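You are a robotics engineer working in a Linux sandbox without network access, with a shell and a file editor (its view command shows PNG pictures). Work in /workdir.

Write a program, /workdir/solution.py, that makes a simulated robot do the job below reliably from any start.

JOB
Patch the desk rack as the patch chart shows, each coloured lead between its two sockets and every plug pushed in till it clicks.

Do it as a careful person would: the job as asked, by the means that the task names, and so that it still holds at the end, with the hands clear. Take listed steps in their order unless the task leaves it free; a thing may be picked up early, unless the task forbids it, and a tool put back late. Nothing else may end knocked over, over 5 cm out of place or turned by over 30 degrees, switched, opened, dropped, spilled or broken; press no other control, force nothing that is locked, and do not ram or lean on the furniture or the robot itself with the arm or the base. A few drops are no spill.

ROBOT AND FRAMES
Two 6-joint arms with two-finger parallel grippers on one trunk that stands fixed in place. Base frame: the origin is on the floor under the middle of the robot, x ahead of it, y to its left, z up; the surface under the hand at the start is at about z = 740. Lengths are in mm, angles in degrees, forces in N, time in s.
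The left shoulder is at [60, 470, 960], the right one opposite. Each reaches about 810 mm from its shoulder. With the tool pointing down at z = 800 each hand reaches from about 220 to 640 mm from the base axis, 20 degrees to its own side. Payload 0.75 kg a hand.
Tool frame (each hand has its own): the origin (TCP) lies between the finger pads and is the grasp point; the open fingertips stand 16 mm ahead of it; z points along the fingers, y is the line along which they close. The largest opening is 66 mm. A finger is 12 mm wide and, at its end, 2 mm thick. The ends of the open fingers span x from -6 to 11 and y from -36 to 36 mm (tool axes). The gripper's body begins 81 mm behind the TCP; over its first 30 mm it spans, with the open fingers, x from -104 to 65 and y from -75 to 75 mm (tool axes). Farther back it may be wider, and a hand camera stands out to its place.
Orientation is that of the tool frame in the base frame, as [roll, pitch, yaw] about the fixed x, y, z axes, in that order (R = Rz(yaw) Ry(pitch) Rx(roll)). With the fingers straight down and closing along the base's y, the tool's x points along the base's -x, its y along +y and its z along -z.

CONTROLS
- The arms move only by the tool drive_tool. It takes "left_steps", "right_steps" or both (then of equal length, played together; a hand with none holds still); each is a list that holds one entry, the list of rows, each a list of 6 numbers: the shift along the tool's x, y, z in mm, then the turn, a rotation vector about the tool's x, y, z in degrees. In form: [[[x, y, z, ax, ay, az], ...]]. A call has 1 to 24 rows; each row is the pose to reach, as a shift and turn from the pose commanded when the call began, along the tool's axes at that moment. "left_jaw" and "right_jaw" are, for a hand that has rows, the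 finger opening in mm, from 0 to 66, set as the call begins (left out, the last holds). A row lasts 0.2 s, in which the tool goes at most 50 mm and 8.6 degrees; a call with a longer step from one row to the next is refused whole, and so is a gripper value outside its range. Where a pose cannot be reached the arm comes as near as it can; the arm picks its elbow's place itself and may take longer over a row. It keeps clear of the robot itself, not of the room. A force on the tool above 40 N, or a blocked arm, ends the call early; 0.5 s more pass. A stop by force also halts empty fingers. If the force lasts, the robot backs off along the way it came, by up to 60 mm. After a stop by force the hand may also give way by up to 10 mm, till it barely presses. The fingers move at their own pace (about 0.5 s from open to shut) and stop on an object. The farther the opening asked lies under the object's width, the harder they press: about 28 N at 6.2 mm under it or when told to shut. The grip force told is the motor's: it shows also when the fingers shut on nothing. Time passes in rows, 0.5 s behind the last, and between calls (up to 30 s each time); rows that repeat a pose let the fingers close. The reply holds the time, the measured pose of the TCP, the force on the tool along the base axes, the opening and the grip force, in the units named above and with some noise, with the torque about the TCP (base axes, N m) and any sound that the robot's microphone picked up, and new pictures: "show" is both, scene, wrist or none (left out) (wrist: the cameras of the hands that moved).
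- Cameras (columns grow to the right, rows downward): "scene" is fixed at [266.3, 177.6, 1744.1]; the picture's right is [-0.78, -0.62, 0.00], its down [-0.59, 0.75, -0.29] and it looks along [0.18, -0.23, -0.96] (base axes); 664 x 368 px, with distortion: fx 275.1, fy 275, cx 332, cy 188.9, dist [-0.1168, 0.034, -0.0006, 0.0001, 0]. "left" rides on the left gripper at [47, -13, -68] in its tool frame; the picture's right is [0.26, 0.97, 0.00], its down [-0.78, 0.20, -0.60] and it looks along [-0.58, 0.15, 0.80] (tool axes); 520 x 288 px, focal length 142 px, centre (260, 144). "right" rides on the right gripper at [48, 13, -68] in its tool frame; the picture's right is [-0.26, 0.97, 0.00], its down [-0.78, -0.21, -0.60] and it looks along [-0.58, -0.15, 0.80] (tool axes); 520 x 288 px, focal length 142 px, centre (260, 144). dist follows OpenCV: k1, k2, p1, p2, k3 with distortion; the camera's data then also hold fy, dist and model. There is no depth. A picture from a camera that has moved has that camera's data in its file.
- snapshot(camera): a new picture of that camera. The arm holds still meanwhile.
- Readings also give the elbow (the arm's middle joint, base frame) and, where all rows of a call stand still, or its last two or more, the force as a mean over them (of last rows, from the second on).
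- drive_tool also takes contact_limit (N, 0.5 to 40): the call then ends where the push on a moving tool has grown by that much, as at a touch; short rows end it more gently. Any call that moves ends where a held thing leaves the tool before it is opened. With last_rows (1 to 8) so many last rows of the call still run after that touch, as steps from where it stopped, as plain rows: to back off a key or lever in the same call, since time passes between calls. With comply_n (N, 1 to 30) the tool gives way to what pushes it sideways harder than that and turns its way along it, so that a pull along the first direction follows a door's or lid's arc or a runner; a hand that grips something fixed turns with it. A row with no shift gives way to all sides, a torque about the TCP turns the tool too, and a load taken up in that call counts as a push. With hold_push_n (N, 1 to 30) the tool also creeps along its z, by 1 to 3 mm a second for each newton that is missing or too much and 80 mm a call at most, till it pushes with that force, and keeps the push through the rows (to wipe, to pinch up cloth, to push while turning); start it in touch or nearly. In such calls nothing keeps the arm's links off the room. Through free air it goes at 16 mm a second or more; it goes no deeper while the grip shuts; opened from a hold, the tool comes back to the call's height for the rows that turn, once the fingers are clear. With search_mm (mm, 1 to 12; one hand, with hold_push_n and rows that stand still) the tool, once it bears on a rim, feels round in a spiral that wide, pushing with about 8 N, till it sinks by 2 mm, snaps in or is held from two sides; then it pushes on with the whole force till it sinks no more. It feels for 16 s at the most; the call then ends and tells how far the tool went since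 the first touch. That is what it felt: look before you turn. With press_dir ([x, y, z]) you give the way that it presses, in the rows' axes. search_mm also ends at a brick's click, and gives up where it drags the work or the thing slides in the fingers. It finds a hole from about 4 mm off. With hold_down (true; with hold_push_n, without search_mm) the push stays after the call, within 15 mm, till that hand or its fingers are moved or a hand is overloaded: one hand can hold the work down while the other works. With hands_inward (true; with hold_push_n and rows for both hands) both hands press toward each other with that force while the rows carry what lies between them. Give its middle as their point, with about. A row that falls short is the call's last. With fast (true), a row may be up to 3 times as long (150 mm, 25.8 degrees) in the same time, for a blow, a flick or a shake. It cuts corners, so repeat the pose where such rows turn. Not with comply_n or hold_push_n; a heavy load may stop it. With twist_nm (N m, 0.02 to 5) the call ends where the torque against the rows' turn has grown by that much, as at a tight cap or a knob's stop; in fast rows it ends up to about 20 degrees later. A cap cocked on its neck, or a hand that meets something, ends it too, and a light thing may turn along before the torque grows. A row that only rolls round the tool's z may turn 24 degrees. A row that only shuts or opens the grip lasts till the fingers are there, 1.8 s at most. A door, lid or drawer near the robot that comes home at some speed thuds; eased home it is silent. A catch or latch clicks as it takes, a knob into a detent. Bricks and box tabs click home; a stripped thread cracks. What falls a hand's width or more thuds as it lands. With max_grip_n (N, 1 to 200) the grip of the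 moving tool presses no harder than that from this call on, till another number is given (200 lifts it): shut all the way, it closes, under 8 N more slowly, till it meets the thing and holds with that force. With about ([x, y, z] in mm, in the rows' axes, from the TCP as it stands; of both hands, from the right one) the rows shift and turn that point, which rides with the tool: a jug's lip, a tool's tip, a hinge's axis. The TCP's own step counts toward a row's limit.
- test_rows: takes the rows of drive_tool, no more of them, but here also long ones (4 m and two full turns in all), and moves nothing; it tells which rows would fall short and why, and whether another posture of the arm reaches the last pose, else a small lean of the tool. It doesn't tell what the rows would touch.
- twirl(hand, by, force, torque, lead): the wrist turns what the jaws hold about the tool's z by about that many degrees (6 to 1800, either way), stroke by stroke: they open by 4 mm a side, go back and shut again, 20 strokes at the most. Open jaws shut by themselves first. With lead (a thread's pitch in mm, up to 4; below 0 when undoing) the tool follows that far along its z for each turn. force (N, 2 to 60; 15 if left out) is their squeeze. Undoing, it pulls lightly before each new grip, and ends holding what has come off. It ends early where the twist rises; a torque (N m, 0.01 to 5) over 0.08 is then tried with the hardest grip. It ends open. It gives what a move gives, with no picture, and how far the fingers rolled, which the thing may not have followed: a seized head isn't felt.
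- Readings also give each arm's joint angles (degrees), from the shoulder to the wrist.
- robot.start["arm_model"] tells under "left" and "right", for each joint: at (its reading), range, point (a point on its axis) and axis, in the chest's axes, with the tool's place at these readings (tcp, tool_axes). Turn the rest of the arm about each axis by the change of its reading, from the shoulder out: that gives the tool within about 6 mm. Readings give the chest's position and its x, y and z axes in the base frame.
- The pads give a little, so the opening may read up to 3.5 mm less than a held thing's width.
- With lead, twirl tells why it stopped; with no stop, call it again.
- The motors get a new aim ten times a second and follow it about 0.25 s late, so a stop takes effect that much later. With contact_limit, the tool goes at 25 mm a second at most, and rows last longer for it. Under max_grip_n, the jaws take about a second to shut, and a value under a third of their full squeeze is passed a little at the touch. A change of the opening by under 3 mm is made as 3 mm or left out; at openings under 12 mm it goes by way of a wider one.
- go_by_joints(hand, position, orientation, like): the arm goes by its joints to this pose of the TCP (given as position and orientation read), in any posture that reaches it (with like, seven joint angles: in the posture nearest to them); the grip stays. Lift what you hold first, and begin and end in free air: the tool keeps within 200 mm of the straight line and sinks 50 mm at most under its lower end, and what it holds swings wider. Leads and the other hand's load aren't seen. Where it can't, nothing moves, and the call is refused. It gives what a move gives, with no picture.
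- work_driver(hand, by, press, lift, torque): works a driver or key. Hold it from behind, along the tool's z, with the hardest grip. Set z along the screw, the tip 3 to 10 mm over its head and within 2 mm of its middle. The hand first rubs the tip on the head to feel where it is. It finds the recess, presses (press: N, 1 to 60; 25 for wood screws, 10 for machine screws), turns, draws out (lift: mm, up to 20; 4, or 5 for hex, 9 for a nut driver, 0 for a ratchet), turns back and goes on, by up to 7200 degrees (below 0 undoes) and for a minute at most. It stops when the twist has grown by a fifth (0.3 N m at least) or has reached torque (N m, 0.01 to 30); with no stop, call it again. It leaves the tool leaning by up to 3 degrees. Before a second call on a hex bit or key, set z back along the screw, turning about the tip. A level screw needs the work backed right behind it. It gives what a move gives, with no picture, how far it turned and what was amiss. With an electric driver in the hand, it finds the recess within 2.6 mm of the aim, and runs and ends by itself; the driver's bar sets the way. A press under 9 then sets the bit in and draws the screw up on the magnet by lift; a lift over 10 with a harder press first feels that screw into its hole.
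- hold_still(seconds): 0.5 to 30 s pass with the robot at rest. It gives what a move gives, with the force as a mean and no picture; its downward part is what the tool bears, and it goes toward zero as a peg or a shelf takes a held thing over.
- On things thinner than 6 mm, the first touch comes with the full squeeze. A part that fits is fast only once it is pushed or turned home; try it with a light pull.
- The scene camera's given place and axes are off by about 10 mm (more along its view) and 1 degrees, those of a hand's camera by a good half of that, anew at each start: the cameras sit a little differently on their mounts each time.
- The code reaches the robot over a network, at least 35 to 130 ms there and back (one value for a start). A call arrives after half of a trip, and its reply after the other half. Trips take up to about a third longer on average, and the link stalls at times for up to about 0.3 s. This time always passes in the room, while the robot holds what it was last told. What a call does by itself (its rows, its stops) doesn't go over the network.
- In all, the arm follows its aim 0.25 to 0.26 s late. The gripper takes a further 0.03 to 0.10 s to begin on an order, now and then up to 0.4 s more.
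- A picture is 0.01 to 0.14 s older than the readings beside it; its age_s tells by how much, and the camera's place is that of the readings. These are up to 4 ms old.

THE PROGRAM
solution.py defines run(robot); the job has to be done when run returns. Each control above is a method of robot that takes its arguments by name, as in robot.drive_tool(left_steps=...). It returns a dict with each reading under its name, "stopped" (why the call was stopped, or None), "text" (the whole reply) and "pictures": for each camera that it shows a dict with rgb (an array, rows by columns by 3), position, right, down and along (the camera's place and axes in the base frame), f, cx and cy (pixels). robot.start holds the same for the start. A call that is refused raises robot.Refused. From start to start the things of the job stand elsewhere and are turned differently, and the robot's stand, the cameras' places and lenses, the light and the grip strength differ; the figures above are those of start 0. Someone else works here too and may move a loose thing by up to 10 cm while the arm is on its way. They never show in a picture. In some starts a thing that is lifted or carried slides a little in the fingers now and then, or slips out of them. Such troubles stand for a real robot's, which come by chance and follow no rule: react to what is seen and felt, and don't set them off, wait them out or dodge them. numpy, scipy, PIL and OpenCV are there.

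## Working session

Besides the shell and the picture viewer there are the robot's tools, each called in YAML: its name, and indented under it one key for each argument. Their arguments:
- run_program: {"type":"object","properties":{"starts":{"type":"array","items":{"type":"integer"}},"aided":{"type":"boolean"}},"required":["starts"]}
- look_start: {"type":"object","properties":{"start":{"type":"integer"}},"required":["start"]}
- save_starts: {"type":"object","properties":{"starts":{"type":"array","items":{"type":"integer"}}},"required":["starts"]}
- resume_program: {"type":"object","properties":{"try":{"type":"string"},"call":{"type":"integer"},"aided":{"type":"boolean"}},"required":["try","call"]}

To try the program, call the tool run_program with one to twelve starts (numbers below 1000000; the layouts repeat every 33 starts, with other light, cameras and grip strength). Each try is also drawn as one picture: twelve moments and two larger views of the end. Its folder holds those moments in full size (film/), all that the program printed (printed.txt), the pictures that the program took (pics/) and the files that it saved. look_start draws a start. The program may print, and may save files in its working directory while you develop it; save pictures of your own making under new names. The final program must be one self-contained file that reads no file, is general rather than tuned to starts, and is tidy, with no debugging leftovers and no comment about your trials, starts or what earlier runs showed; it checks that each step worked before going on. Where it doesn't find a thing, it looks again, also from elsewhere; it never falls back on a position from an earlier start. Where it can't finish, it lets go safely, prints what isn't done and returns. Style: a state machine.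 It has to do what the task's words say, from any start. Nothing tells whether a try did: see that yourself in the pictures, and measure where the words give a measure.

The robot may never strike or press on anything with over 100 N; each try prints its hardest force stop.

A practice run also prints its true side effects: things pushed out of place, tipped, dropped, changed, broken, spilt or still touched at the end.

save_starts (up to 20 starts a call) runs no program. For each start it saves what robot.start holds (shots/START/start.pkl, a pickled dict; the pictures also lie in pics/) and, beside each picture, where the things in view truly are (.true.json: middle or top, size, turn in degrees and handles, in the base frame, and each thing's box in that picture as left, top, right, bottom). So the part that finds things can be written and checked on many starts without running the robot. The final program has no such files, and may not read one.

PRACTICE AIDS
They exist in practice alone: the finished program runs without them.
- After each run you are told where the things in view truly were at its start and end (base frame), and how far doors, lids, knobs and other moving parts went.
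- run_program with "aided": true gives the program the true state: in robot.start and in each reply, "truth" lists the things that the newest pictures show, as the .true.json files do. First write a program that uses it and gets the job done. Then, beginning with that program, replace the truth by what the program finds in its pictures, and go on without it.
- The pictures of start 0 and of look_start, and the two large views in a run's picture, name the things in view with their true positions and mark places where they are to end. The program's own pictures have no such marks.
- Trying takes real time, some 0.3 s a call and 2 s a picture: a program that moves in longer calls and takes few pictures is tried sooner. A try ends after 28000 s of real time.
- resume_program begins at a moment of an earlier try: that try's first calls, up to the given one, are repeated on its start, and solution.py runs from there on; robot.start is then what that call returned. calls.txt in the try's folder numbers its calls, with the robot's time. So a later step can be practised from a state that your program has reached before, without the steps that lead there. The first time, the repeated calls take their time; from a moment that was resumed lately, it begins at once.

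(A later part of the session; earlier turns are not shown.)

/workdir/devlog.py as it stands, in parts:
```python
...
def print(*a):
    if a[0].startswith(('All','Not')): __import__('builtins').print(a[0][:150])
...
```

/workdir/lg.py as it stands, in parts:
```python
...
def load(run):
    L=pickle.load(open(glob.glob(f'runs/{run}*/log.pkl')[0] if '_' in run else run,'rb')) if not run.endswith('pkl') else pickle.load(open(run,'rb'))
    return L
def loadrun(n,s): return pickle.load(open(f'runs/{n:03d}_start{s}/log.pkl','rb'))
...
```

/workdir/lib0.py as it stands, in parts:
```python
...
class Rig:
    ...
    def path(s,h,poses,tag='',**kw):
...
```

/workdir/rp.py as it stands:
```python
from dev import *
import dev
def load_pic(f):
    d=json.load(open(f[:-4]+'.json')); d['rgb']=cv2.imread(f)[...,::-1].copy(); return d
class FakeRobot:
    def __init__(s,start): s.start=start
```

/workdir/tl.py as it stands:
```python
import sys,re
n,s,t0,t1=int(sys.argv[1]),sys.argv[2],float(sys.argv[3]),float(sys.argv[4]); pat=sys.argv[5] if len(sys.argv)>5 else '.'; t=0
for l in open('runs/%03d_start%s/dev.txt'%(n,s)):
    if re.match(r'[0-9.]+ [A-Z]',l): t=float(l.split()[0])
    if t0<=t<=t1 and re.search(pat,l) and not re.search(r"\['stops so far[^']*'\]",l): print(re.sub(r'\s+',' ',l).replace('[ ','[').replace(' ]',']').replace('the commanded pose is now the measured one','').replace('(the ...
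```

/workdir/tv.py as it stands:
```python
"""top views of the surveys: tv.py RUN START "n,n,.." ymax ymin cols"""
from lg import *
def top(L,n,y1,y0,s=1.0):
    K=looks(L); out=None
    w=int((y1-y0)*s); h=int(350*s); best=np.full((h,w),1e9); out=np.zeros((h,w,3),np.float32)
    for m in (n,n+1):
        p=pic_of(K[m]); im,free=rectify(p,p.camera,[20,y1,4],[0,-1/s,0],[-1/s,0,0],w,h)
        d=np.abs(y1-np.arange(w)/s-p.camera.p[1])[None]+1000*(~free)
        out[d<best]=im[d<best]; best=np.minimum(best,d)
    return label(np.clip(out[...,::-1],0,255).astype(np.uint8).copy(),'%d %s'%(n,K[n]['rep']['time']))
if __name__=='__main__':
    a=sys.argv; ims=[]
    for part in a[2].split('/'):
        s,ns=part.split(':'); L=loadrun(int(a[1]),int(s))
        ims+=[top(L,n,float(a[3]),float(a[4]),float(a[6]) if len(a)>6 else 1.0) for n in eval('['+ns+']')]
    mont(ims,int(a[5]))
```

View /workdir/tmp/m.png

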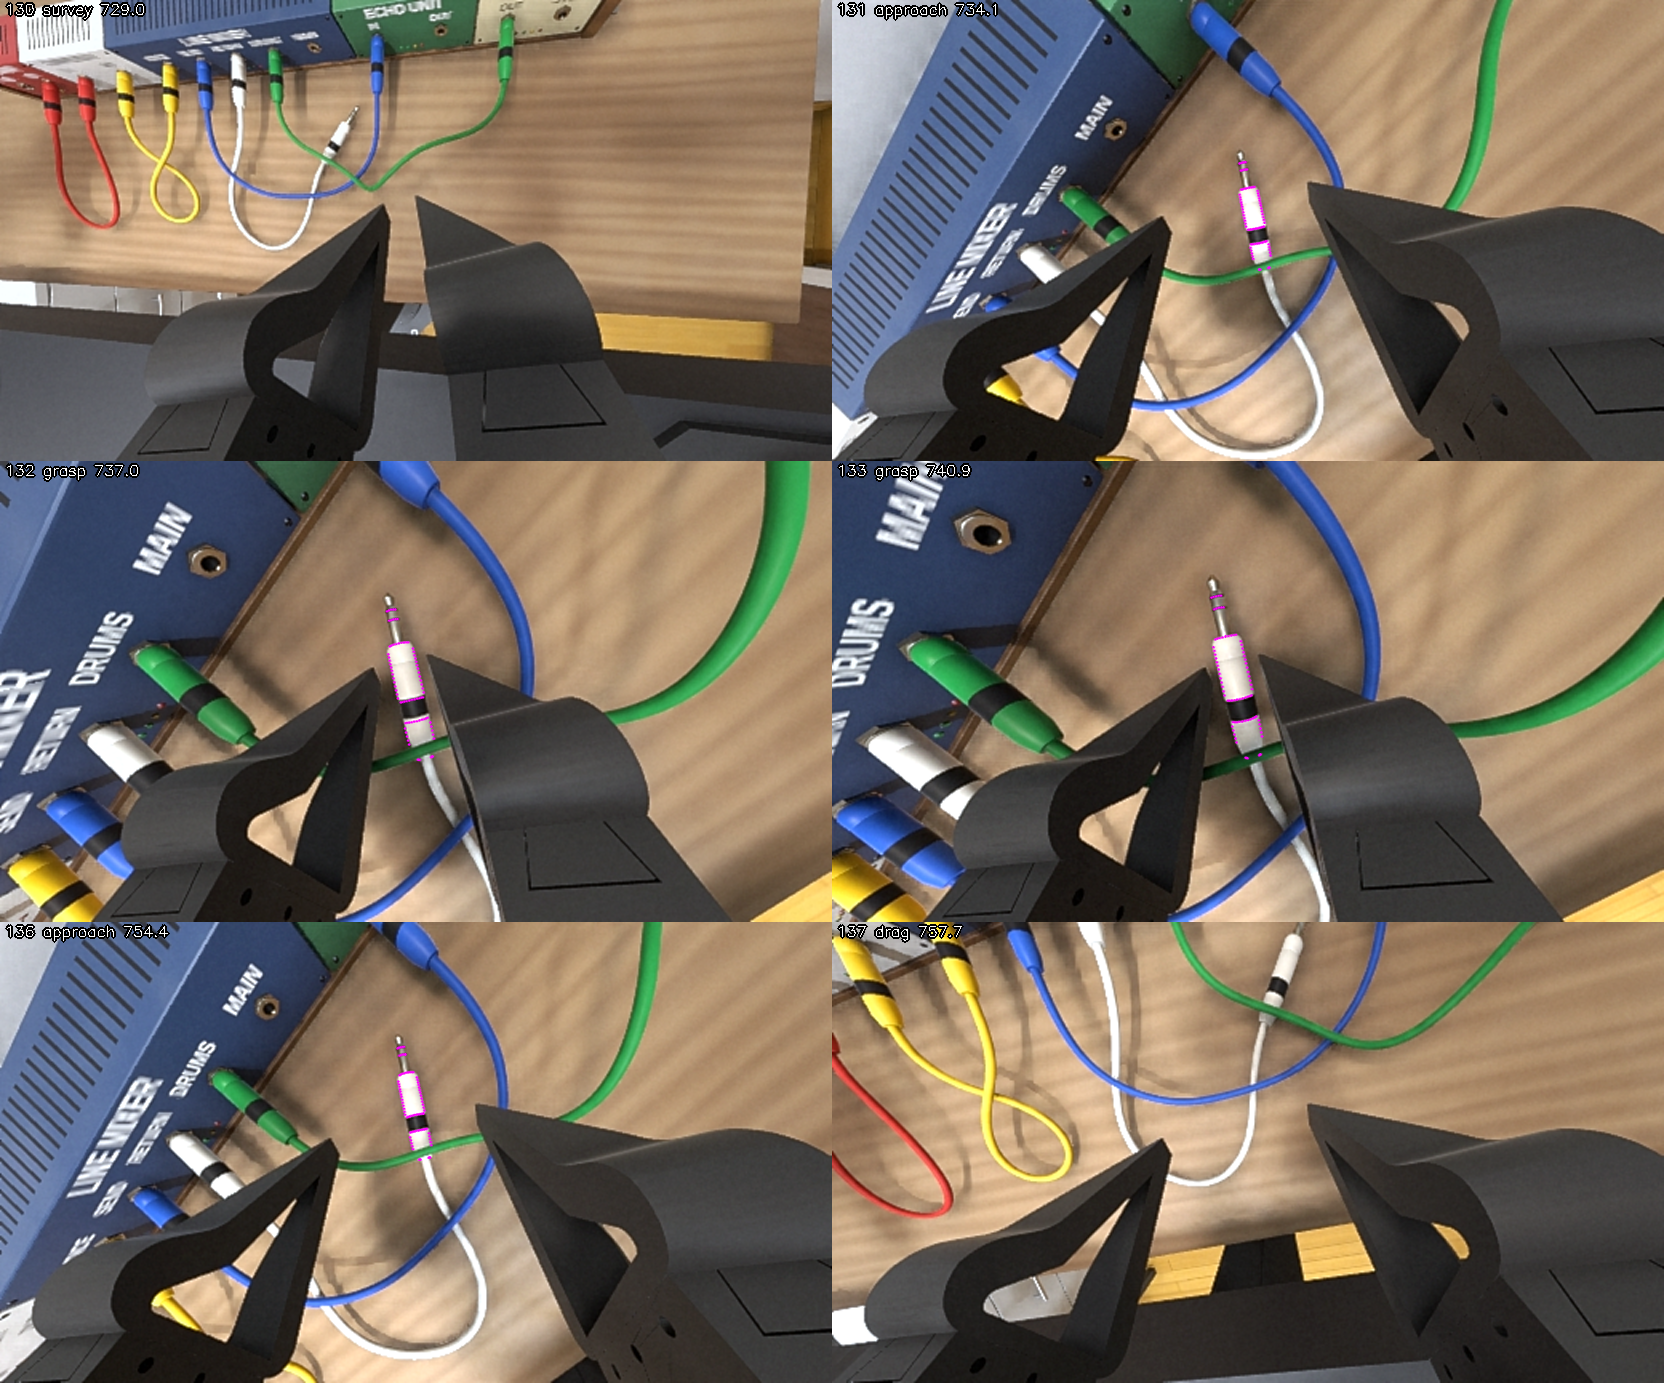

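```bash
cd /workdir; cat > tmp/q1.py <<'E'
import sys; sys.path.insert(0,'.')
from lg import *
def dump(n,s,t0,t1):
    L=loadrun(n,s)
    for e in L:
        t=e['rep']['time']
        if t0<=t<=t1 and e['kind'] in('take',):
            h=e['h']; ex=[l for l in e['rep']['text'].split('\n') if not l.startswith(('left','right','chest','time','stops so far'))]
            print(t,e['state'],h,np.round(e['q'],1),'base',e['rep'][h+'_position'],e['rep'][h+'_orientation'],'desk',np.round(e['tool'][0]),'F',e['rep'][h+'_ft_force'],e['rep'][h+'_gripper_width'],ex)
if __name__=='__main__':
    a=sys.argv; dump(int(a[1]),int(a[2]),float(a[3]),float(a[4]))
E
cp tmp/q1.py dq.py; python dq.py 15 12 754 765; grep -n "" runs/015_start12/calls.txt | sed -n '/75[5-9]\.\|76[0-3]\./p' | cut -c1-300 | head; echo; python dq.py 15 12 138 147; echo; python dq.py 15 7 95 105; echo;  python dq.py 15 9 686 695
```

```text
754.4 approach right [ 59.3  40.8  83.2 -34.2  64.7 -68.6] base [391.4, -111.8, 809.0] [178.2, -30.8, -34.3] desk [-117.  -97.   68.] F [0.8, 0.4, 0.3] 66.1 []
757.7 drag right [ 67.   26.6  98.5 -29.7  51.6 -94.6] base [309.7, -80.3, 846.6] [177.4, -23.8, 0.2] desk [-200.  -63.  108.] F [-0.1, -1.3, -2.7] 66.1 []
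761.2 drag right [ 67.5  48.   75.4 -25.2  73.8 -79.9] base [313.2, -72.4, 775.8] [164.1, -23.9, -18.4] desk [-196.  -56.   35.] F [1.4, 4.6, 1.0] 23.9 []
762.1 drag right [ 67.4  48.   75.6 -25.   73.3 -79.9] base [313.2, -72.2, 774.5] [164.4, -23.7, -18.5] desk [-196.  -56.   34.] F [2.3, 2.8, 4.2] 23.9 []
764.9 withdraw right [ 68.9  43.5  72.8 -23.9  81.2 -82. ] base [302.2, -63.7, 827.9] [163.6, -23.8, -18.2] desk [-206.  -48.   87.] F [0.4, -0.6, -1.8] 23.9 []
296:296 757.7 s drive_tool
297:297 761.2 s drive_tool
298:298 762.1 s drive_tool

138.0 lift left [  37.7   15.2  128.4  -47.6   21.2 -114.3] base [397.4, 276.7, 813.2] [-173.2, -25.6, -16.2] desk [-106.  292.   73.] F [3.2, -2.4, -1.1] 12.2 []
140.5 lay_down left [  29.4   13.5  131.1  -50.    25.6 -108.7] base [406.8, 350.6, 814.1] [-170.0, -24.5, -4.2] desk [-98. 366.  74.] F [0.2, -0.3, -1.8] 12.2 []
143.7 lay_down left [ 29.5  24.1 131.2 -71.5  19.7 -85.7] base [405.9, 347.7, 756.9] [-170.4, -24.1, -4.7] desk [-98. 364.  18.] F [-2.6, 1.4, -0.1] 12.2 []
144.6 lay_down left [ 28.7  23.7 131.4 -71.   21.1 -86.5] base [407.4, 357.4, 759.9] [-169.0, -24.2, -4.2] desk [-97. 373.  21.] F [-2.0, 1.3, 1.0] 44.8 ['stopped in row 2 (left hand): the force on the tool passed its limit at 40 N (the readings are from after the stop); the commanded pose is now the measured one']

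95.0 lift left [  17.6   11.3  140.   -63.1   -4.8 -114. ] base [402.2, 345.8, 808.1] [174.0, -30.6, -14.2] desk [-163.  302.   73.] F [1.6, -1.4, -0.6] 12.2 []
98.4 lay_down left [ 12.3  19.6 126.9 -71.3  30.3 -81. ] base [462.4, 480.0, 811.0] [-167.3, -34.0, 20.1] desk [-108.  434.   72.] F [-0.3, 0.5, -0.4] 12.2 []
101.6 lay_down left [ 12.4  29.4 125.5 -89.7  28.3 -61.2] base [471.8, 476.2, 760.7] [-168.0, -35.3, 19.3] desk [-103.  431.   22.] F [0.0, -1.3, 6.3] 12.2 []
102.5 lay_down left [ 11.5  28.8 126.  -88.3  29.5 -62.1] base [467.6, 487.1, 763.8] [-166.9, -35.4, 20.6] desk [-107.  442.   25.] F [-2.9, 1.5, 0.3] 44.6 ['stopped in row 2 (left hand): the force on the tool passed its limit at 42 N (the readings are from after the stop); the commanded pose is now the measured one']

686.4 survey right [  51.   -18.7  143.4  -40.    33.2 -110.2] base [301.2, -283.9, 928.7] [-178.7, -34.8, 10.6] desk [-204. -325.  188.] F [-1.3, -1.4, 0.0] 14.2 []
```

```bash
cd /workdir; python tl.py 15 15 300 800 'loose|[A-Z]{4}|spot|!' | grep -v "SURVEY\|WITHDRAW\|ENTER\|RELEASE\|CARRY" | cut -c1-200
```

```text
 loose [53, 54] y(-59,447,9) y(-52,365,-2) b(-44,-214,0) b(-44,-163,-1) w(-9,129,-23) w(-99,0,-49) g(-44,-347,-9) g(-35,-296,-10) 
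314.4 APPROACH right white->6 cost 0.00 obs 0.00 behind 42 spot None at [-98.69 0.45] yaw -49 
326.5 GRASP right white->6 cost 0.00 obs 0.00 behind 42 spot None at [-99.39 1.25] yaw -50 
336.4 LIFT 
351.7 PUSH tip [7.33 0.38 0.05] F [1.8 4. 0.1] roll 0 
 ! 359.0 ['heard: snap'] 
 loose [63, 64] y(-59,447,9) y(-52,365,-1) b(-44,-163,-1) b(-45,-214,1) g(-44,-347,-9) g(-35,-296,-10) w(-1,130,-24) 
371.1 APPROACH right blue->9 cost 0.36 obs 0.00 behind 42 spot None at [-44.13 -163.23] yaw -1 
381.4 GRASP right blue->9 cost 0.35 obs 0.00 behind 42 spot None at [-45. -162.89] yaw -1 
392.0 LIFT 
411.5 PUSH tip [7.09 0.76 -0.39] F [-1.9 0.9 0.4] roll -10 
 ! 418.8 ['heard: snap'] 
 loose [73, 74] y(-52,365,-1) y(-59,447,9) b(-18,-237,-7) g(-44,-349,-11) g(-35,-296,-9) w(-0,129,-23) 
430.5 APPROACH right blue->5 cost 0.57 obs 0.01 behind 42 spot None at [-17.69 -237.33] yaw -7 
440.4 GRASP right blue->5 cost 0.58 obs 0.00 behind 42 spot None at [-18.03 -236.37] yaw -6 
449.5 LIFT 
469.6 PUSH tip [6. -0.15 -0.05] F [-0.7 -0.7 -0.3] roll 0 
 ! 476.9 ['heard: snap'] 
 loose [83, 84] y(-59,446,8) y(-52,365,-2) g(-44,-348,-11) g(-35,-296,-9) w(-2,128,-25) 
489.4 APPROACH right green->7 cost 1.73 obs 0.00 behind 66 spot -365 at [-44.25 -348.16] yaw -11 
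497.9 GRASP right green->7 cost 1.74 obs 0.00 behind 66 spot -365 at [-43.6 -346.83] yaw -10 
507.0 LIFT 
 INTERRUPTED out of reach 
 FAIL lift ended early: out of reach 
509.0 RECOVER 
509.0 PUT_BACK 
 loose [88, 89] y(-60,447,9) y(-51,365,-2) g(-35,-298,-12) g(-44,-349,-10) w(1,129,-24) 
525.5 APPROACH right green->7 cost 1.66 obs 0.00 behind 57 spot -365 at [-43.75 -348.96] yaw -10 
536.0 GRASP right green->7 cost 1.73 obs 0.00 behind 66 spot -365 at [-44.22 -349.41] yaw -11 
556.2 LIFT 
560.3 LAY_DOWN 
 free_spot -365.4 (array([-52.87, -370.9 , 6.8]), -6) 
 loose [94, 95] y(-59,447,9) y(-51,365,-1) g(-52,-372,-4) g(-34,-291,1) w(0,129,-24) 
578.2 APPROACH right green->11 cost 1.39 obs 0.00 behind 42 spot None at [-34.03 -291.31] yaw 1 
586.1 GRASP right green->11 cost 1.34 obs 0.00 behind 42 spot None at [-34.11 -292.] yaw -0 
596.6 LIFT 
615.9 PUSH tip [7.16 0.61 -0.11] F [-0.5 1.1 -1.7] roll -10 
 ! 623.1 ['heard: snap'] 
 loose [104, 105] y(-60,446,8) y(-52,365,-2) g(-33,-399,-18) w(-0,129,-24) 
635.0 APPROACH right green->7 cost 1.13 obs 0.00 behind 42 spot None at [-33.49 -398.8] yaw -18 
642.7 GRASP right green->7 cost 1.17 obs 0.00 behind 42 spot None at [-33.44 -396.42] yaw -17 
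651.8 LIFT 
668.9 PUSH tip [6.78 0.37 0.55] F [-1.7 -0.3 -0.8] roll 0 
 ! 677.7 ['heard: snap'] 
 loose [114, 115] y(-51,366,-1) y(-60,448,10) w(0,130,-24) 
689.8 APPROACH left white->10 cost 0.01 obs 0.00 behind 42 spot 107 at [0.05 129.92] yaw -24 
696.8 GRASP left white->10 cost 0.00 obs 0.00 behind 42 spot 107 at [-4.14 129.23] yaw -27 
706.5 LIFT 
710.0 LAY_DOWN 
 free_spot 106.9941753776275 (array([-61.97, 129.31, 10.09]), 24) 
 loose [120, 121] y(-60,448,10) y(-52,365,-1) w(-20,174,23) 
726.8 APPROACH right white->10 cost 0.00 obs 0.00 behind 42 spot None at [-19.97 173.61] yaw 23 
734.1 GRASP right white->10 cost 0.00 obs 0.00 behind 42 spot None at [-20.78 174.04] yaw 20 
742.4 LIFT 
 ! 750.4 ['stopped in row 22 (right hand): the force on the tool passed its limit at 40 N ; '] 
 INTERRUPTED stopped in row 22 (right hand): the force on the tool passed its limit at 40 N ;  
 FAIL carry ended early: stopped in row 22 (right hand): the force on the tool passed its limit at 40 N ;  
750.4 RECOVER 
750.4 PUT_BACK 
 ! 758.7 ['stopped in row 2 (right hand): the force on the tool passed its limit at 40 N ; '] 
 INTERRUPTED stopped in row 2 (right hand): the force on the tool passed its limit at 40 N ;  
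 FAIL put_back ended early: stopped in row 2 (right hand): the force on the tool passed its limit at 40 N ;  
758.7 RECOVER 
 loose [126, 127] y(-60,447,9) y(-52,365,-2) w(-165,85,175) 
767.6 APPROACH right white->10 cost 6.62 obs 0.22 behind 57 spot None at [-164.82 84.96] yaw 175 
774.8 GRASP right white->10 cost 1.79 obs 1.46 behind 42 spot None at [-56.93 130.28] yaw 35 
 FAIL the fingers don't get down round it 
 loose [131, 132] y(-59,447,9) y(-52,365,-1) w(-130,-17,-160) 
793.9 APPROACH right white->10 cost 13.50 obs 7.50 behind 42 spot None at [-130.13 -17.12] yaw -160 
```

```bash
cd /workdir; cat > dq.py <<'E'
import sys; sys.path.insert(0,'.')
from lg import *
def dump(n,s,t0,t1):
    L=loadrun(n,s)
    for e in L:
        t=e['rep']['time']
        if t0<=t<=t1 and e['kind'] in('take',):
            h=e['h']; ex=[l for l in e['rep']['text'].split('\n') if not re.match(r'(left_|right_|chest|time|stops so far)',l)]
            print(t,e['state'],h,np.round(e['q'],1),'base',e['rep'][h+'_position'],e['rep'][h+'_orientation'],'desk',np.round(e['tool'][0]),'F',e['rep'][h+'_ft_force'],e['rep'][h+'_gripper_width'],ex)
import re
if __name__=='__main__':
    a=sys.argv; dump(int(a[1]),int(a[2]),float(a[3]),float(a[4]))
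E
python dq.py 15 12 761 763;echo; python dq.py 15 15 505 512; echo; python dq.py 15 9 680 705; python tl.py 15 9 680 720 | grep -v see
```

```text
761.2 drag right [ 67.5  48.   75.4 -25.2  73.8 -79.9] base [313.2, -72.4, 775.8] [164.1, -23.9, -18.4] desk [-196.  -56.   35.] F [1.4, 4.6, 1.0] 23.9 ["right joints allow a turn about the tool's z of: [250.0, -90.0]"]
762.1 drag right [ 67.4  48.   75.6 -25.   73.3 -79.9] base [313.2, -72.2, 774.5] [164.4, -23.7, -18.5] desk [-196.  -56.   34.] F [2.3, 2.8, 4.2] 23.9 ["right hand out of reach, approached as far as the arm can: row 1 (row 1: the arm would meet the robot's body; short by 5.0 mm and 0.0 degrees)", "right joints allow a turn about the tool's z of: [250.0, -90.0]"]

507.0 grasp right [   3.2   18.6  145.3   -4.8  -12.3 -163. ] base [389.8, -448.1, 761.7] [-172.4, -27.5, -10.8] desk [-115. -336.   18.] F [0.2, 0.6, 0.6] 12.5 ["right joints allow a turn about the tool's z of: [340.0, -10.0]"]
509.0 lift right [   3.7    8.   145.7  -33.7   -3.1 -133.1] base [389.1, -442.6, 805.4] [-171.1, -27.7, -11.3] desk [-114. -335.   62.] F [6.8, 0.1, -4.5] 12.5 ["right hand out of reach, approached as far as the arm can: row 7 (row 7: the arm can't take that pose from this posture; short by 6.0 mm and 1.0 degrees)", "right joints allow a turn about the tool's z of: [300.0, -70.0]"]
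510.0 put_back right [   4.4    6.3  145.7  -42.7   -1.1 -123.6] base [388.0, -441.9, 811.7] [-171.9, -27.7, -11.0] desk [-114. -335.   69.] F [2.2, -2.4, -3.8] 12.5 ["right hand out of reach, approached as far as the arm can: row 1 (row 1: the arm can't take that pose from this posture; short by 8.0 mm and 1.0 degrees)", "right joints allow a turn about the tool's z of: [340.0, -180.0]"]
511.3 put_back right [   9.     6.3  143.9  -45.1    8.6 -119.7] base [380.3, -440.6, 809.5] [-179.1, -24.4, -8.0] desk [-121. -335.   68.] F [-1.3, -2.9, -3.3] 12.5 []

681.9 withdraw right [  34.4   17.5  119.3  -42.7   24.  -108.3] base [449.3, -270.2, 835.9] [-179.3, -29.5, -1.0] desk [ -57. -312.   96.] F [2.7, 1.0, -0.7] 24.2 ["right joints allow a turn about the tool's z of: [280.0, -60.0]"]
683.3 survey left [  51.2  -16.   142.1  -41.9   35.3 -105. ] base [307.0, 286.3, 922.7] [179.6, -34.1, -6.9] desk [-204.  238.  187.] F [2.3, -1.8, 1.3] 13.4 ["left joints allow a turn about the tool's z of: [70.0, -280.0]"]
686.4 survey right [  51.   -18.7  143.4  -40.    33.2 -110.2] base [301.2, -283.9, 928.7] [-178.7, -34.8, 10.6] desk [-204. -325.  188.] F [-1.3, -1.4, 0.0] 14.2 ["right joints allow a turn about the tool's z of: [280.0, -60.0]"]
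695.1 approach right [  30.    24.7  112.3 -155.5  -14.4  -45.5] base [468.4, -210.5, 816.5] [173.3, -29.8, 55.0] desk [ -37. -254.   76.] F [-2.7, -0.9, 3.7] 65.5 ["right joints allow a turn about the tool's z of: [220.0, -130.0]", 'stopped in row 21 (right hand): the force on the tool passed its limit at 40 N (the readings are from after the stop); the commanded pose is now the measured one']
697.1 withdraw right [  29.1   18.3  115.7 -157.7  -17.1  -44.1] base [456.2, -223.6, 846.2] [173.1, -30.0, 55.4] desk [ -50. -267.  105.] F [3.2, 0.1, -0.7] 66.0 ["right joints allow a turn about the tool's z of: [220.0, -130.0]"]
698.5 survey left [  51.3  -15.8  142.7  -41.8   35.  -105.2] base [304.1, 287.5, 918.0] [-179.9, -33.5, -7.6] desk [-207.  239.  182.] F [-1.4, 1.6, -2.7] 13.4 ["left joints allow a turn about the tool's z of: [70.0, -280.0]"]
703.7 survey right [  52.   -19.3  143.6  -41.2   34.  -109.2] base [299.1, -283.5, 931.0] [-179.3, -35.4, 11.3] desk [-207. -325.  190.] F [-1.6, -0.6, -2.0] 13.9 ["right joints allow a turn about the tool's z of: [280.0, -60.0]"]
681.9 SURVEY 
 loose [122, 123] g(-0,-212,54) w(-58,-141,-35) 
686.4 APPROACH right green->7 cost 2.28 obs 0.00 behind 42 spot None at [-0.07 -212.04] yaw 54 
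 ! 695.1 ['stopped in row 21 (right hand): the force on the tool passed its limit at 40 N ; '] 
 INTERRUPTED stopped in row 21 (right hand): the force on the tool passed its limit at 40 N ;  
 FAIL approach ended early: stopped in row 21 (right hand): the force on the tool passed its limit at 40 N ;  
695.1 RECOVER 
695.1 WITHDRAW 
697.1 SURVEY 
 loose [124, 125] g(2,-214,52) w(-59,-141,-35) 
703.7 APPROACH right green->7 cost 2.48 obs 0.00 behind 42 spot None at [1.69 -213.87] yaw 52 
712.6 GRASP right green->7 cost 2.85 obs 0.00 behind 49 spot None at [-4.17 -221.62] yaw 47 
```

```bash
cd /workdir; python tl.py 15 15 0 320 'loose'; python tv.py 15 "15:13,19,25,35,45,53,63,83,114,120,126" 520 -450 2 0.85
```

```text
 loose [15, 16] r(-75,81,13) r(-88,130,11) y(-53,333,21) y(-34,285,21) b(-44,-162,0) b(-45,-215,-0) w(-88,-68,-14) w(-74,-16,-14) g(-44,-349,-12) g(-35,-297,-11) 
 loose [21, 22] r(-88,129,11) r(-75,80,13) y(-61,454,24) y(-31,271,-14) b(-45,-216,-1) b(-45,-162,1) w(-88,-68,-15) w(-75,-14,-15) g(-35,-297,-11) g(-44,-347,-10) 
 loose [27, 28] r(-76,80,13) r(-87,128,9) y(-52,366,-0) y(-60,448,10) b(-45,-215,-1) b(-44,-163,-1) w(-88,-69,-15) w(-74,-16,-13) g(-43,-345,-7) g(-36,-297,-11) 
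 loose [37, 38] r(-62,39,-57) y(-60,447,9) y(-52,364,-2) b(-44,-163,-1) b(-44,-215,-0) w(-105,-3,-62) w(-148,-50,-62) g(-35,-296,-10) g(-44,-347,-10) 
 loose [47, 48] y(-60,447,9) y(-51,365,-2) b(-45,-163,-0) b(-45,-216,-1) w(-106,39,-69) w(-172,-5,-72) g(-44,-346,-9) g(-34,-296,-9) 
 loose [53, 54] y(-59,447,9) y(-52,365,-2) b(-44,-214,0) b(-44,-163,-1) w(-9,129,-23) w(-99,0,-49) g(-44,-347,-9) g(-35,-296,-10) 
```

```bash
cd /workdir; python tv.py 15 "15:15,27,37,47,53,63,83,114,120,126" 520 -450 2 0.85
```

```text
(no output)
```

View /workdir/tmp/m.png

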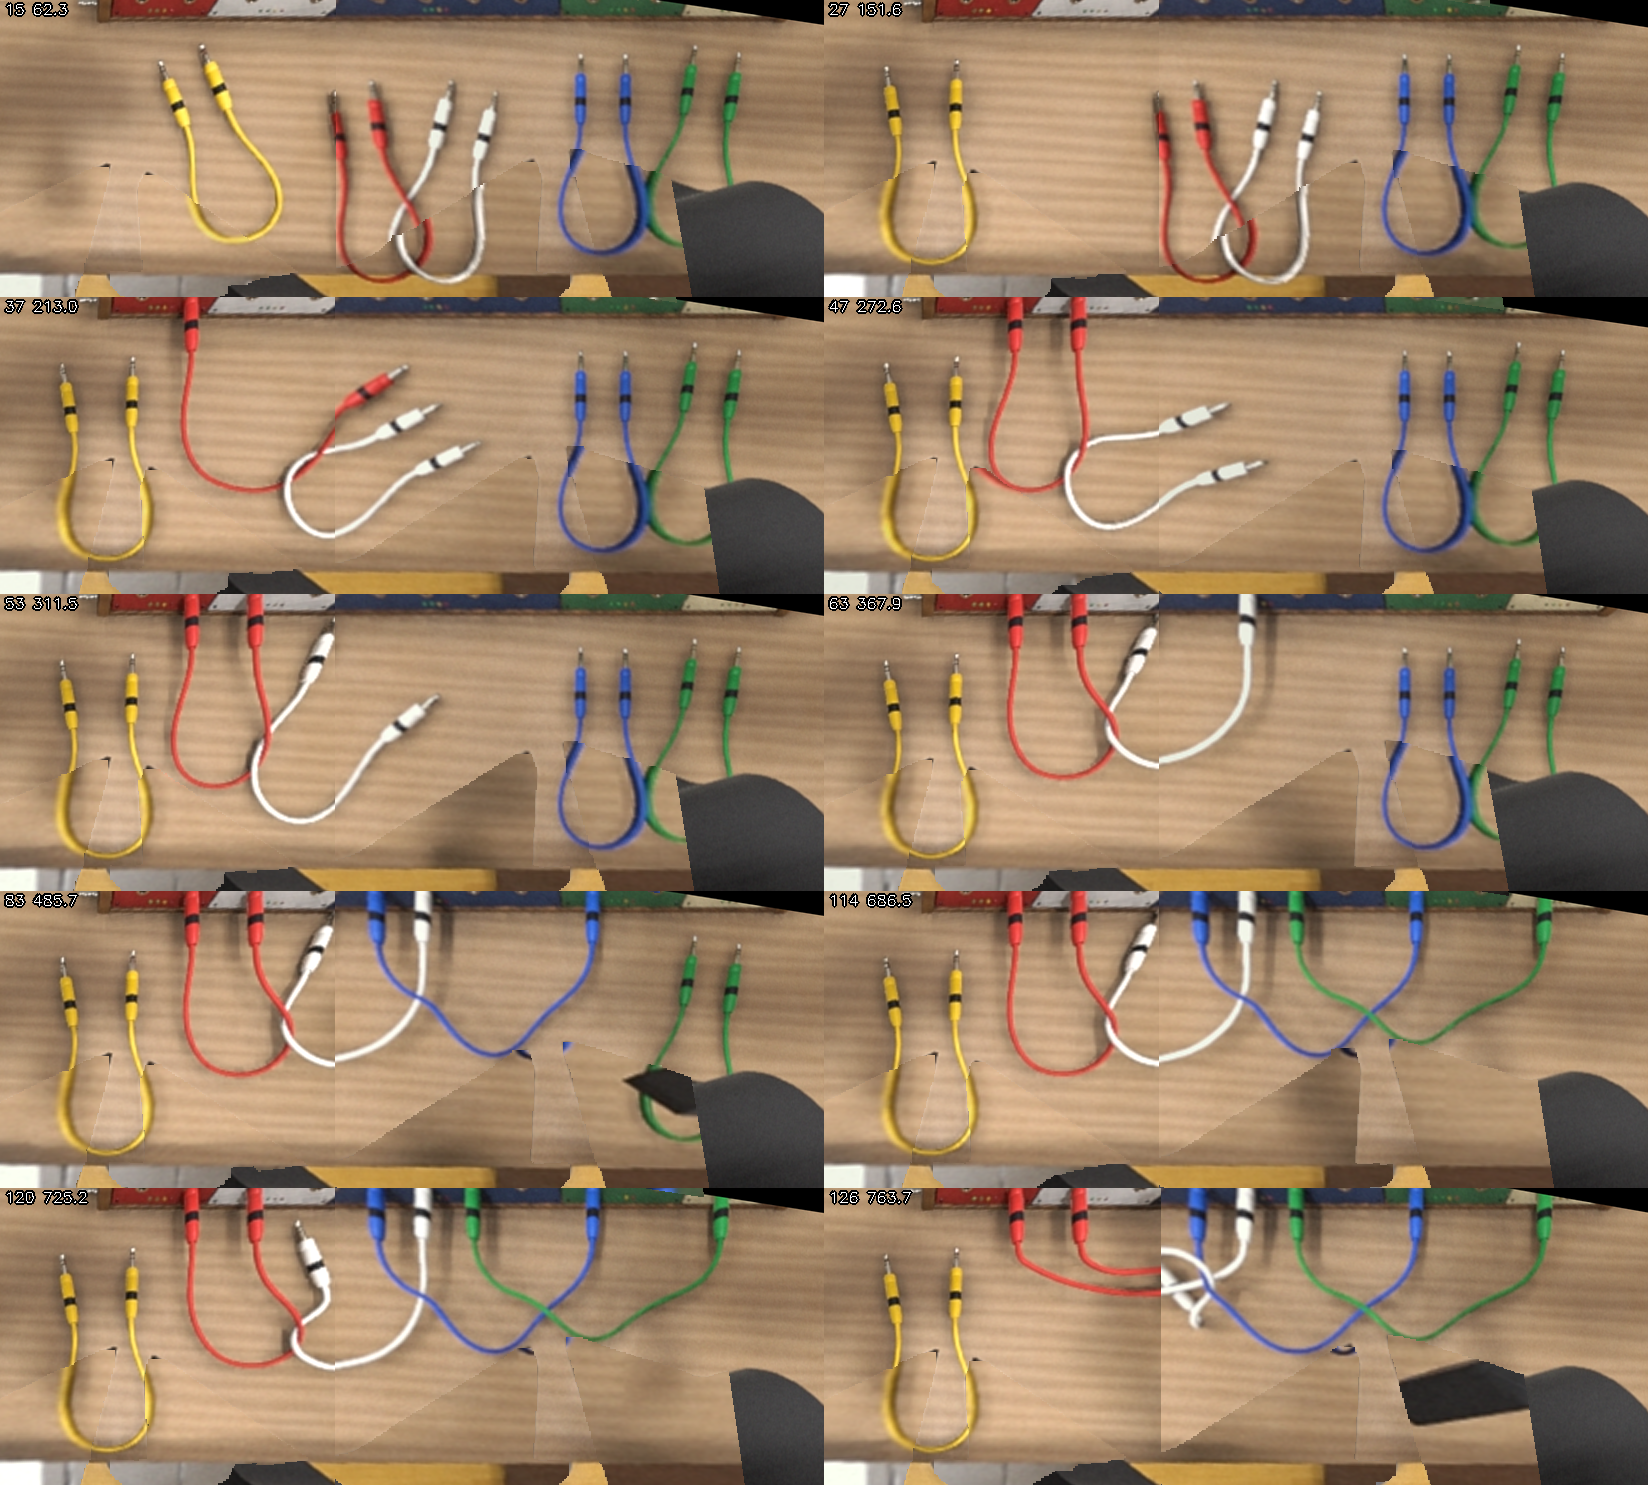

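```bash
cd /workdir; cat rp.py | head -60; ls shots/15 shots/15/pics; python - <<'E'
import json
d=json.load(open('/workdir/shots/15/pics/000_scene.true.json'))
for t in (d if isinstance(d,list) else d.get('things',d)): print(str(t)[:300])
E
grep -n "CABLE_LENGTH\|HAIRPIN" src/e_plug.py
```

```text
from dev import *
import dev
def load_pic(f):
    d=json.load(open(f[:-4]+'.json')); d['rgb']=cv2.imread(f)[...,::-1].copy(); return d
class FakeRobot:
    def __init__(s,start): s.start=start
shots/15:
pics
start.pkl

shots/15/pics:
000_left.json
000_left.png
000_left.true.json
000_right.json
000_right.png
000_right.true.json
000_scene.json
000_scene.png
000_scene.true.json
{'name': 'red patch lead', 'centre': [263.0, -37.0, 745.0], 'corners': [[338.0, 5.0, 747.0], [204.0, -11.0, 743.0], [220.0, -84.0, 744.0], [350.0, -45.0, 749.0]], 'top_z': 749.0, 'box': [321, 202, 360, 240]}
{'name': 'red patch plug', 'centre': [378.0, 12.0, 747.0], 'size': [14.0, 14.0, 82.0], 'yaw': -79.0, 'tilt': 90, 'foot_top_z': [740.0, 754.0], 'box': [310, 202, 322, 214]}
{'name': 'red patch plug', 'centre': [390.0, -37.0, 747.0], 'size': [14.0, 14.0, 82.0], 'yaw': -79.0, 'tilt': 88, 'foot_top_z': [738.0, 757.0], 'box': [318, 194, 331, 203]}
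{'name': 'yellow patch lead', 'centre': [310.0, 138.0, 744.0], 'corners': [[377.0, 193.0, 747.0], [248.0, 153.0, 743.0], [276.0, 83.0, 743.0], [397.0, 145.0, 747.0]], 'top_z': 747.0, 'box': [285, 226, 315, 257]}
{'name': 'yellow patch plug', 'centre': [415.0, 209.0, 747.0], 'size': [14.0, 14.0, 82.0], 'yaw': -68.0, 'tilt': 90, 'foot_top_z': [740.0, 754.0], 'box': [257, 223, 269, 232]}
{'name': 'yellow patch plug', 'centre': [435.0, 161.0, 747.0], 'size': [14.0, 14.0, 82.0], 'yaw': -68.0, 'tilt': 90, 'foot_top_z': [740.0, 754.0]}
{'name': 'blue patch lead', 'centre': [296.0, -298.0, 744.0], 'corners': [[379.0, -273.0, 747.0], [244.0, -260.0, 743.0], [244.0, -335.0, 743.0], [379.0, -325.0, 747.0]], 'top_z': 747.0, 'box': [372, 156, 407, 193]}
{'name': 'blue patch plug', 'centre': [420.0, -273.0, 747.0], 'size': [14.0, 14.0, 82.0], 'yaw': -90.0, 'tilt': 90, 'foot_top_z': [740.0, 754.0], 'box': [360, 148, 373, 164]}
{'name': 'blue patch plug', 'centre': [420.0, -325.0, 747.0], 'size': [14.0, 14.0, 82.0], 'yaw': -90.0, 'tilt': 90, 'foot_top_z': [740.0, 754.0], 'box': [370, 141, 383, 157]}
{'name': 'white patch lead', 'centre': [265.0, -108.0, 745.0], 'corners': [[224.0, -59.0, 748.0], [205.0, -132.0, 746.0], [339.0, -154.0, 747.0], [351.0, -104.0, 747.0]], 'top_z': 749.0, 'box': [342, 188, 372, 229]}
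{'name': 'white patch plug', 'centre': [391.0, -114.0, 747.0], 'size': [14.0, 14.0, 82.0], 'yaw': -104.0, 'tilt': 90, 'foot_top_z': [740.0, 754.0], 'box': [334, 174, 344, 194]}
{'name': 'white patch plug', 'centre': [378.0, -165.0, 747.0], 'size': [14.0, 14.0, 82.0], 'yaw': -105.0, 'tilt': 90, 'foot_top_z': [740.0, 754.0], 'box': [346, 170, 356, 189]}
{'name': 'green patch lead', 'centre': [304.0, -404.0, 744.0], 'corners': [[259.0, -358.0, 743.0], [246.0, -433.0, 743.0], [381.0, -444.0, 747.0], [390.0, -392.0, 747.0]], 'top_z': 747.0, 'box': [394, 139, 424, 176]}
{'name': 'green patch plug', 'centre': [431.0, -399.0, 747.0], 'size': [14.0, 14.0, 82.0], 'yaw': -100.0, 'tilt': 90, 'foot_top_z': [740.0, 754.0], 'box': [384, 128, 394, 145]}
{'name': 'green patch plug', 'centre': [422.0, -451.0, 747.0], 'size': [14.0, 14.0, 82.0], 'yaw': -100.0, 'tilt': 90, 'foot_top_z': [740.0, 754.0], 'box': [394, 123, 406, 140]}
6:PLUG_HEIGHT, HOME_DEPTH, CABLE_LENGTH = 6.8, 25.0, 350.0
7:HAIRPIN = 50.0      # between the plugs of a slack lead
```

```bash
cd /workdir; python - <<'E'
import json,numpy as np
for s in range(33):
    T={}
    for c in('scene','left','right'):
        d=json.load(open(f'/workdir/shots/{s}/pics/000_{c}.true.json'))
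        for t in (d if isinstance(d,list) else d.get('things',d)):
            if 'lead' in t['name']: T[t['name'][0]]=t
    o=sorted(T,key=lambda k:-T[k]['centre'][1])
    print(s,' '.join('%s:%d/%d'%(k,T[k]['top_z'],T[k]['centre'][2]) + '(%4d)'%T[k]['centre'][1] for k in o), ' gaps',[int(T[a]['centre'][1]-T[b]['centre'][1]) for a,b in zip(o,o[1:])])
E
```

```text
0 y:747/744( 232) r:747/744( 104) w:747/744( -17) b:747/744(-219) g:747/744(-354)  gaps [128, 121, 202, 135]
1 y:748/745( 286) r:750/745( 206) w:747/744(  78) b:747/744( -96) g:747/744(-302)  gaps [80, 128, 174, 206]
2 y:750/746( 222) r:747/744( 143) w:747/744(-173) b:750/747(-221) g:747/744(-355)  gaps [79, 316, 48, 134]
3 y:751/747(  98) r:747/744(  80) w:747/744( -31) b:747/744(-190) g:747/743(-396)  gaps [18, 111, 159, 206]
4 y:749/745( 240) r:751/746( 148) w:747/744(  24) b:747/744( -90) g:747/743(-271)  gaps [92, 124, 114, 181]
5 y:747/744( 224) r:749/746( 183) w:747/744(  38) b:747/744(-183) g:747/743(-276)  gaps [41, 145, 221, 93]
6 y:748/745( 220) r:749/745( 161) w:747/744(  10) b:747/744(-141) g:747/744(-257)  gaps [59, 151, 151, 116]
7 y:747/743( 357) r:747/744( 173) w:747/744(  20) b:747/744(-130) g:747/744(-252)  gaps [184, 153, 150, 122]
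8 y:751/746( 282) r:749/745( 197) w:747/744(  48) b:749/745( -47) g:747/744(-174)  gaps [85, 149, 95, 127]
9 y:747/744( 256) r:747/744( 104) w:750/746(  43) b:747/744( -91) g:754/748(-229)  gaps [152, 61, 134, 138]
10 y:747/743( 296) r:750/746( 111) w:747/744(  12) b:747/743(-142) g:747/744(-225)  gaps [185, 99, 154, 83]
11 y:747/744( 359) r:747/744( 109) w:747/744(  -8) g:747/744(-246) b:752/750(-260)  gaps [250, 117, 238, 14]
12 y:747/744( 324) r:747/744( 207) w:747/744(  33) b:747/744(-105) g:747/744(-228)  gaps [117, 174, 138, 123]
13 y:747/744( 323) r:747/744( 143) w:747/744(  17) b:752/746(-138) g:750/745(-234)  gaps [180, 126, 155, 96]
14 y:747/744( 340) r:747/744( 165) w:747/744(   3) b:749/745( -91) g:747/744(-280)  gaps [175, 162, 94, 189]
15 y:747/744( 138) r:749/745( -37) w:749/745(-108) b:747/744(-298) g:747/744(-404)  gaps [175, 71, 190, 106]
16 y:751/747( 209) r:748/744( 190) w:750/746( -42) b:747/744( -70) g:747/744(-373)  gaps [19, 232, 28, 303]
17 y:747/744( 195) r:747/744(  71) b:747/744(-156) w:753/750(-178) g:747/744(-327)  gaps [124, 227, 22, 149]
18 y:747/744( 233) r:749/744( 173) w:747/744(  72) b:747/744(-124) g:747/744(-352)  gaps [60, 101, 196, 228]
19 y:749/743( 344) r:747/744( 255) w:750/746( -45) b:754/748(-130) g:747/744(-198)  gaps [89, 300, 85, 68]
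20 y:747/744( 239) r:753/747( 122) w:750/746(   9) b:747/744( -78) g:747/744(-307)  gaps [117, 113, 87, 229]
21 y:747/744( 363) r:747/744( 251) w:747/744(  48) b:750/746( -86) g:749/745(-164)  gaps [112, 203, 134, 78]
22 y:747/743( 310) r:747/744( 151) w:747/744( -48) b:749/745(-172) g:748/745(-243)  gaps [159, 199, 124, 71]
23 y:747/744( 252) r:747/744( 120) w:747/744( -93) b:747/744(-219) g:747/744(-387)  gaps [132, 213, 126, 168]
24 y:747/742( 301) r:758/748( 245) w:747/744(  86) b:747/744( -77) g:747/744(-312)  gaps [56, 159, 163, 235]
25 y:748/745( 267) r:750/745( 244) w:747/744(  68) b:750/748(-176) g:747/744(-186)  gaps [23, 176, 244, 10]
26 y:747/744( 251) r:750/746(  84) w:747/744(   8) b:749/746(-142) g:747/744(-200)  gaps [167, 76, 150, 58]
27 y:747/744( 259) r:747/744(  65) w:749/747( -26) b:749/745(-111) g:747/744(-287)  gaps [194, 91, 85, 176]
28 y:747/744( 296) r:747/744( 166) w:747/744(  24) b:749/745(-179) g:749/745(-266)  gaps [130, 142, 203, 87]
29 y:747/744( 250) r:747/744(  67) w:755/749(  28) b:747/744(-154) g:747/744(-334)  gaps [183, 39, 182, 180]
30 y:747/744( 230) r:750/745(  41) w:748/745(  -1) b:747/744(-147) g:747/744(-331)  gaps [189, 42, 146, 184]
31 y:747/744( 271) r:747/744( 147) w:750/747( -54) b:747/744( -81) g:747/744(-318)  gaps [124, 201, 27, 237]
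32 y:753/748( 251) r:747/744( 243) w:747/744( 111) b:751/747(-180) g:747/744(-245)  gaps [8, 132, 291, 65]
```

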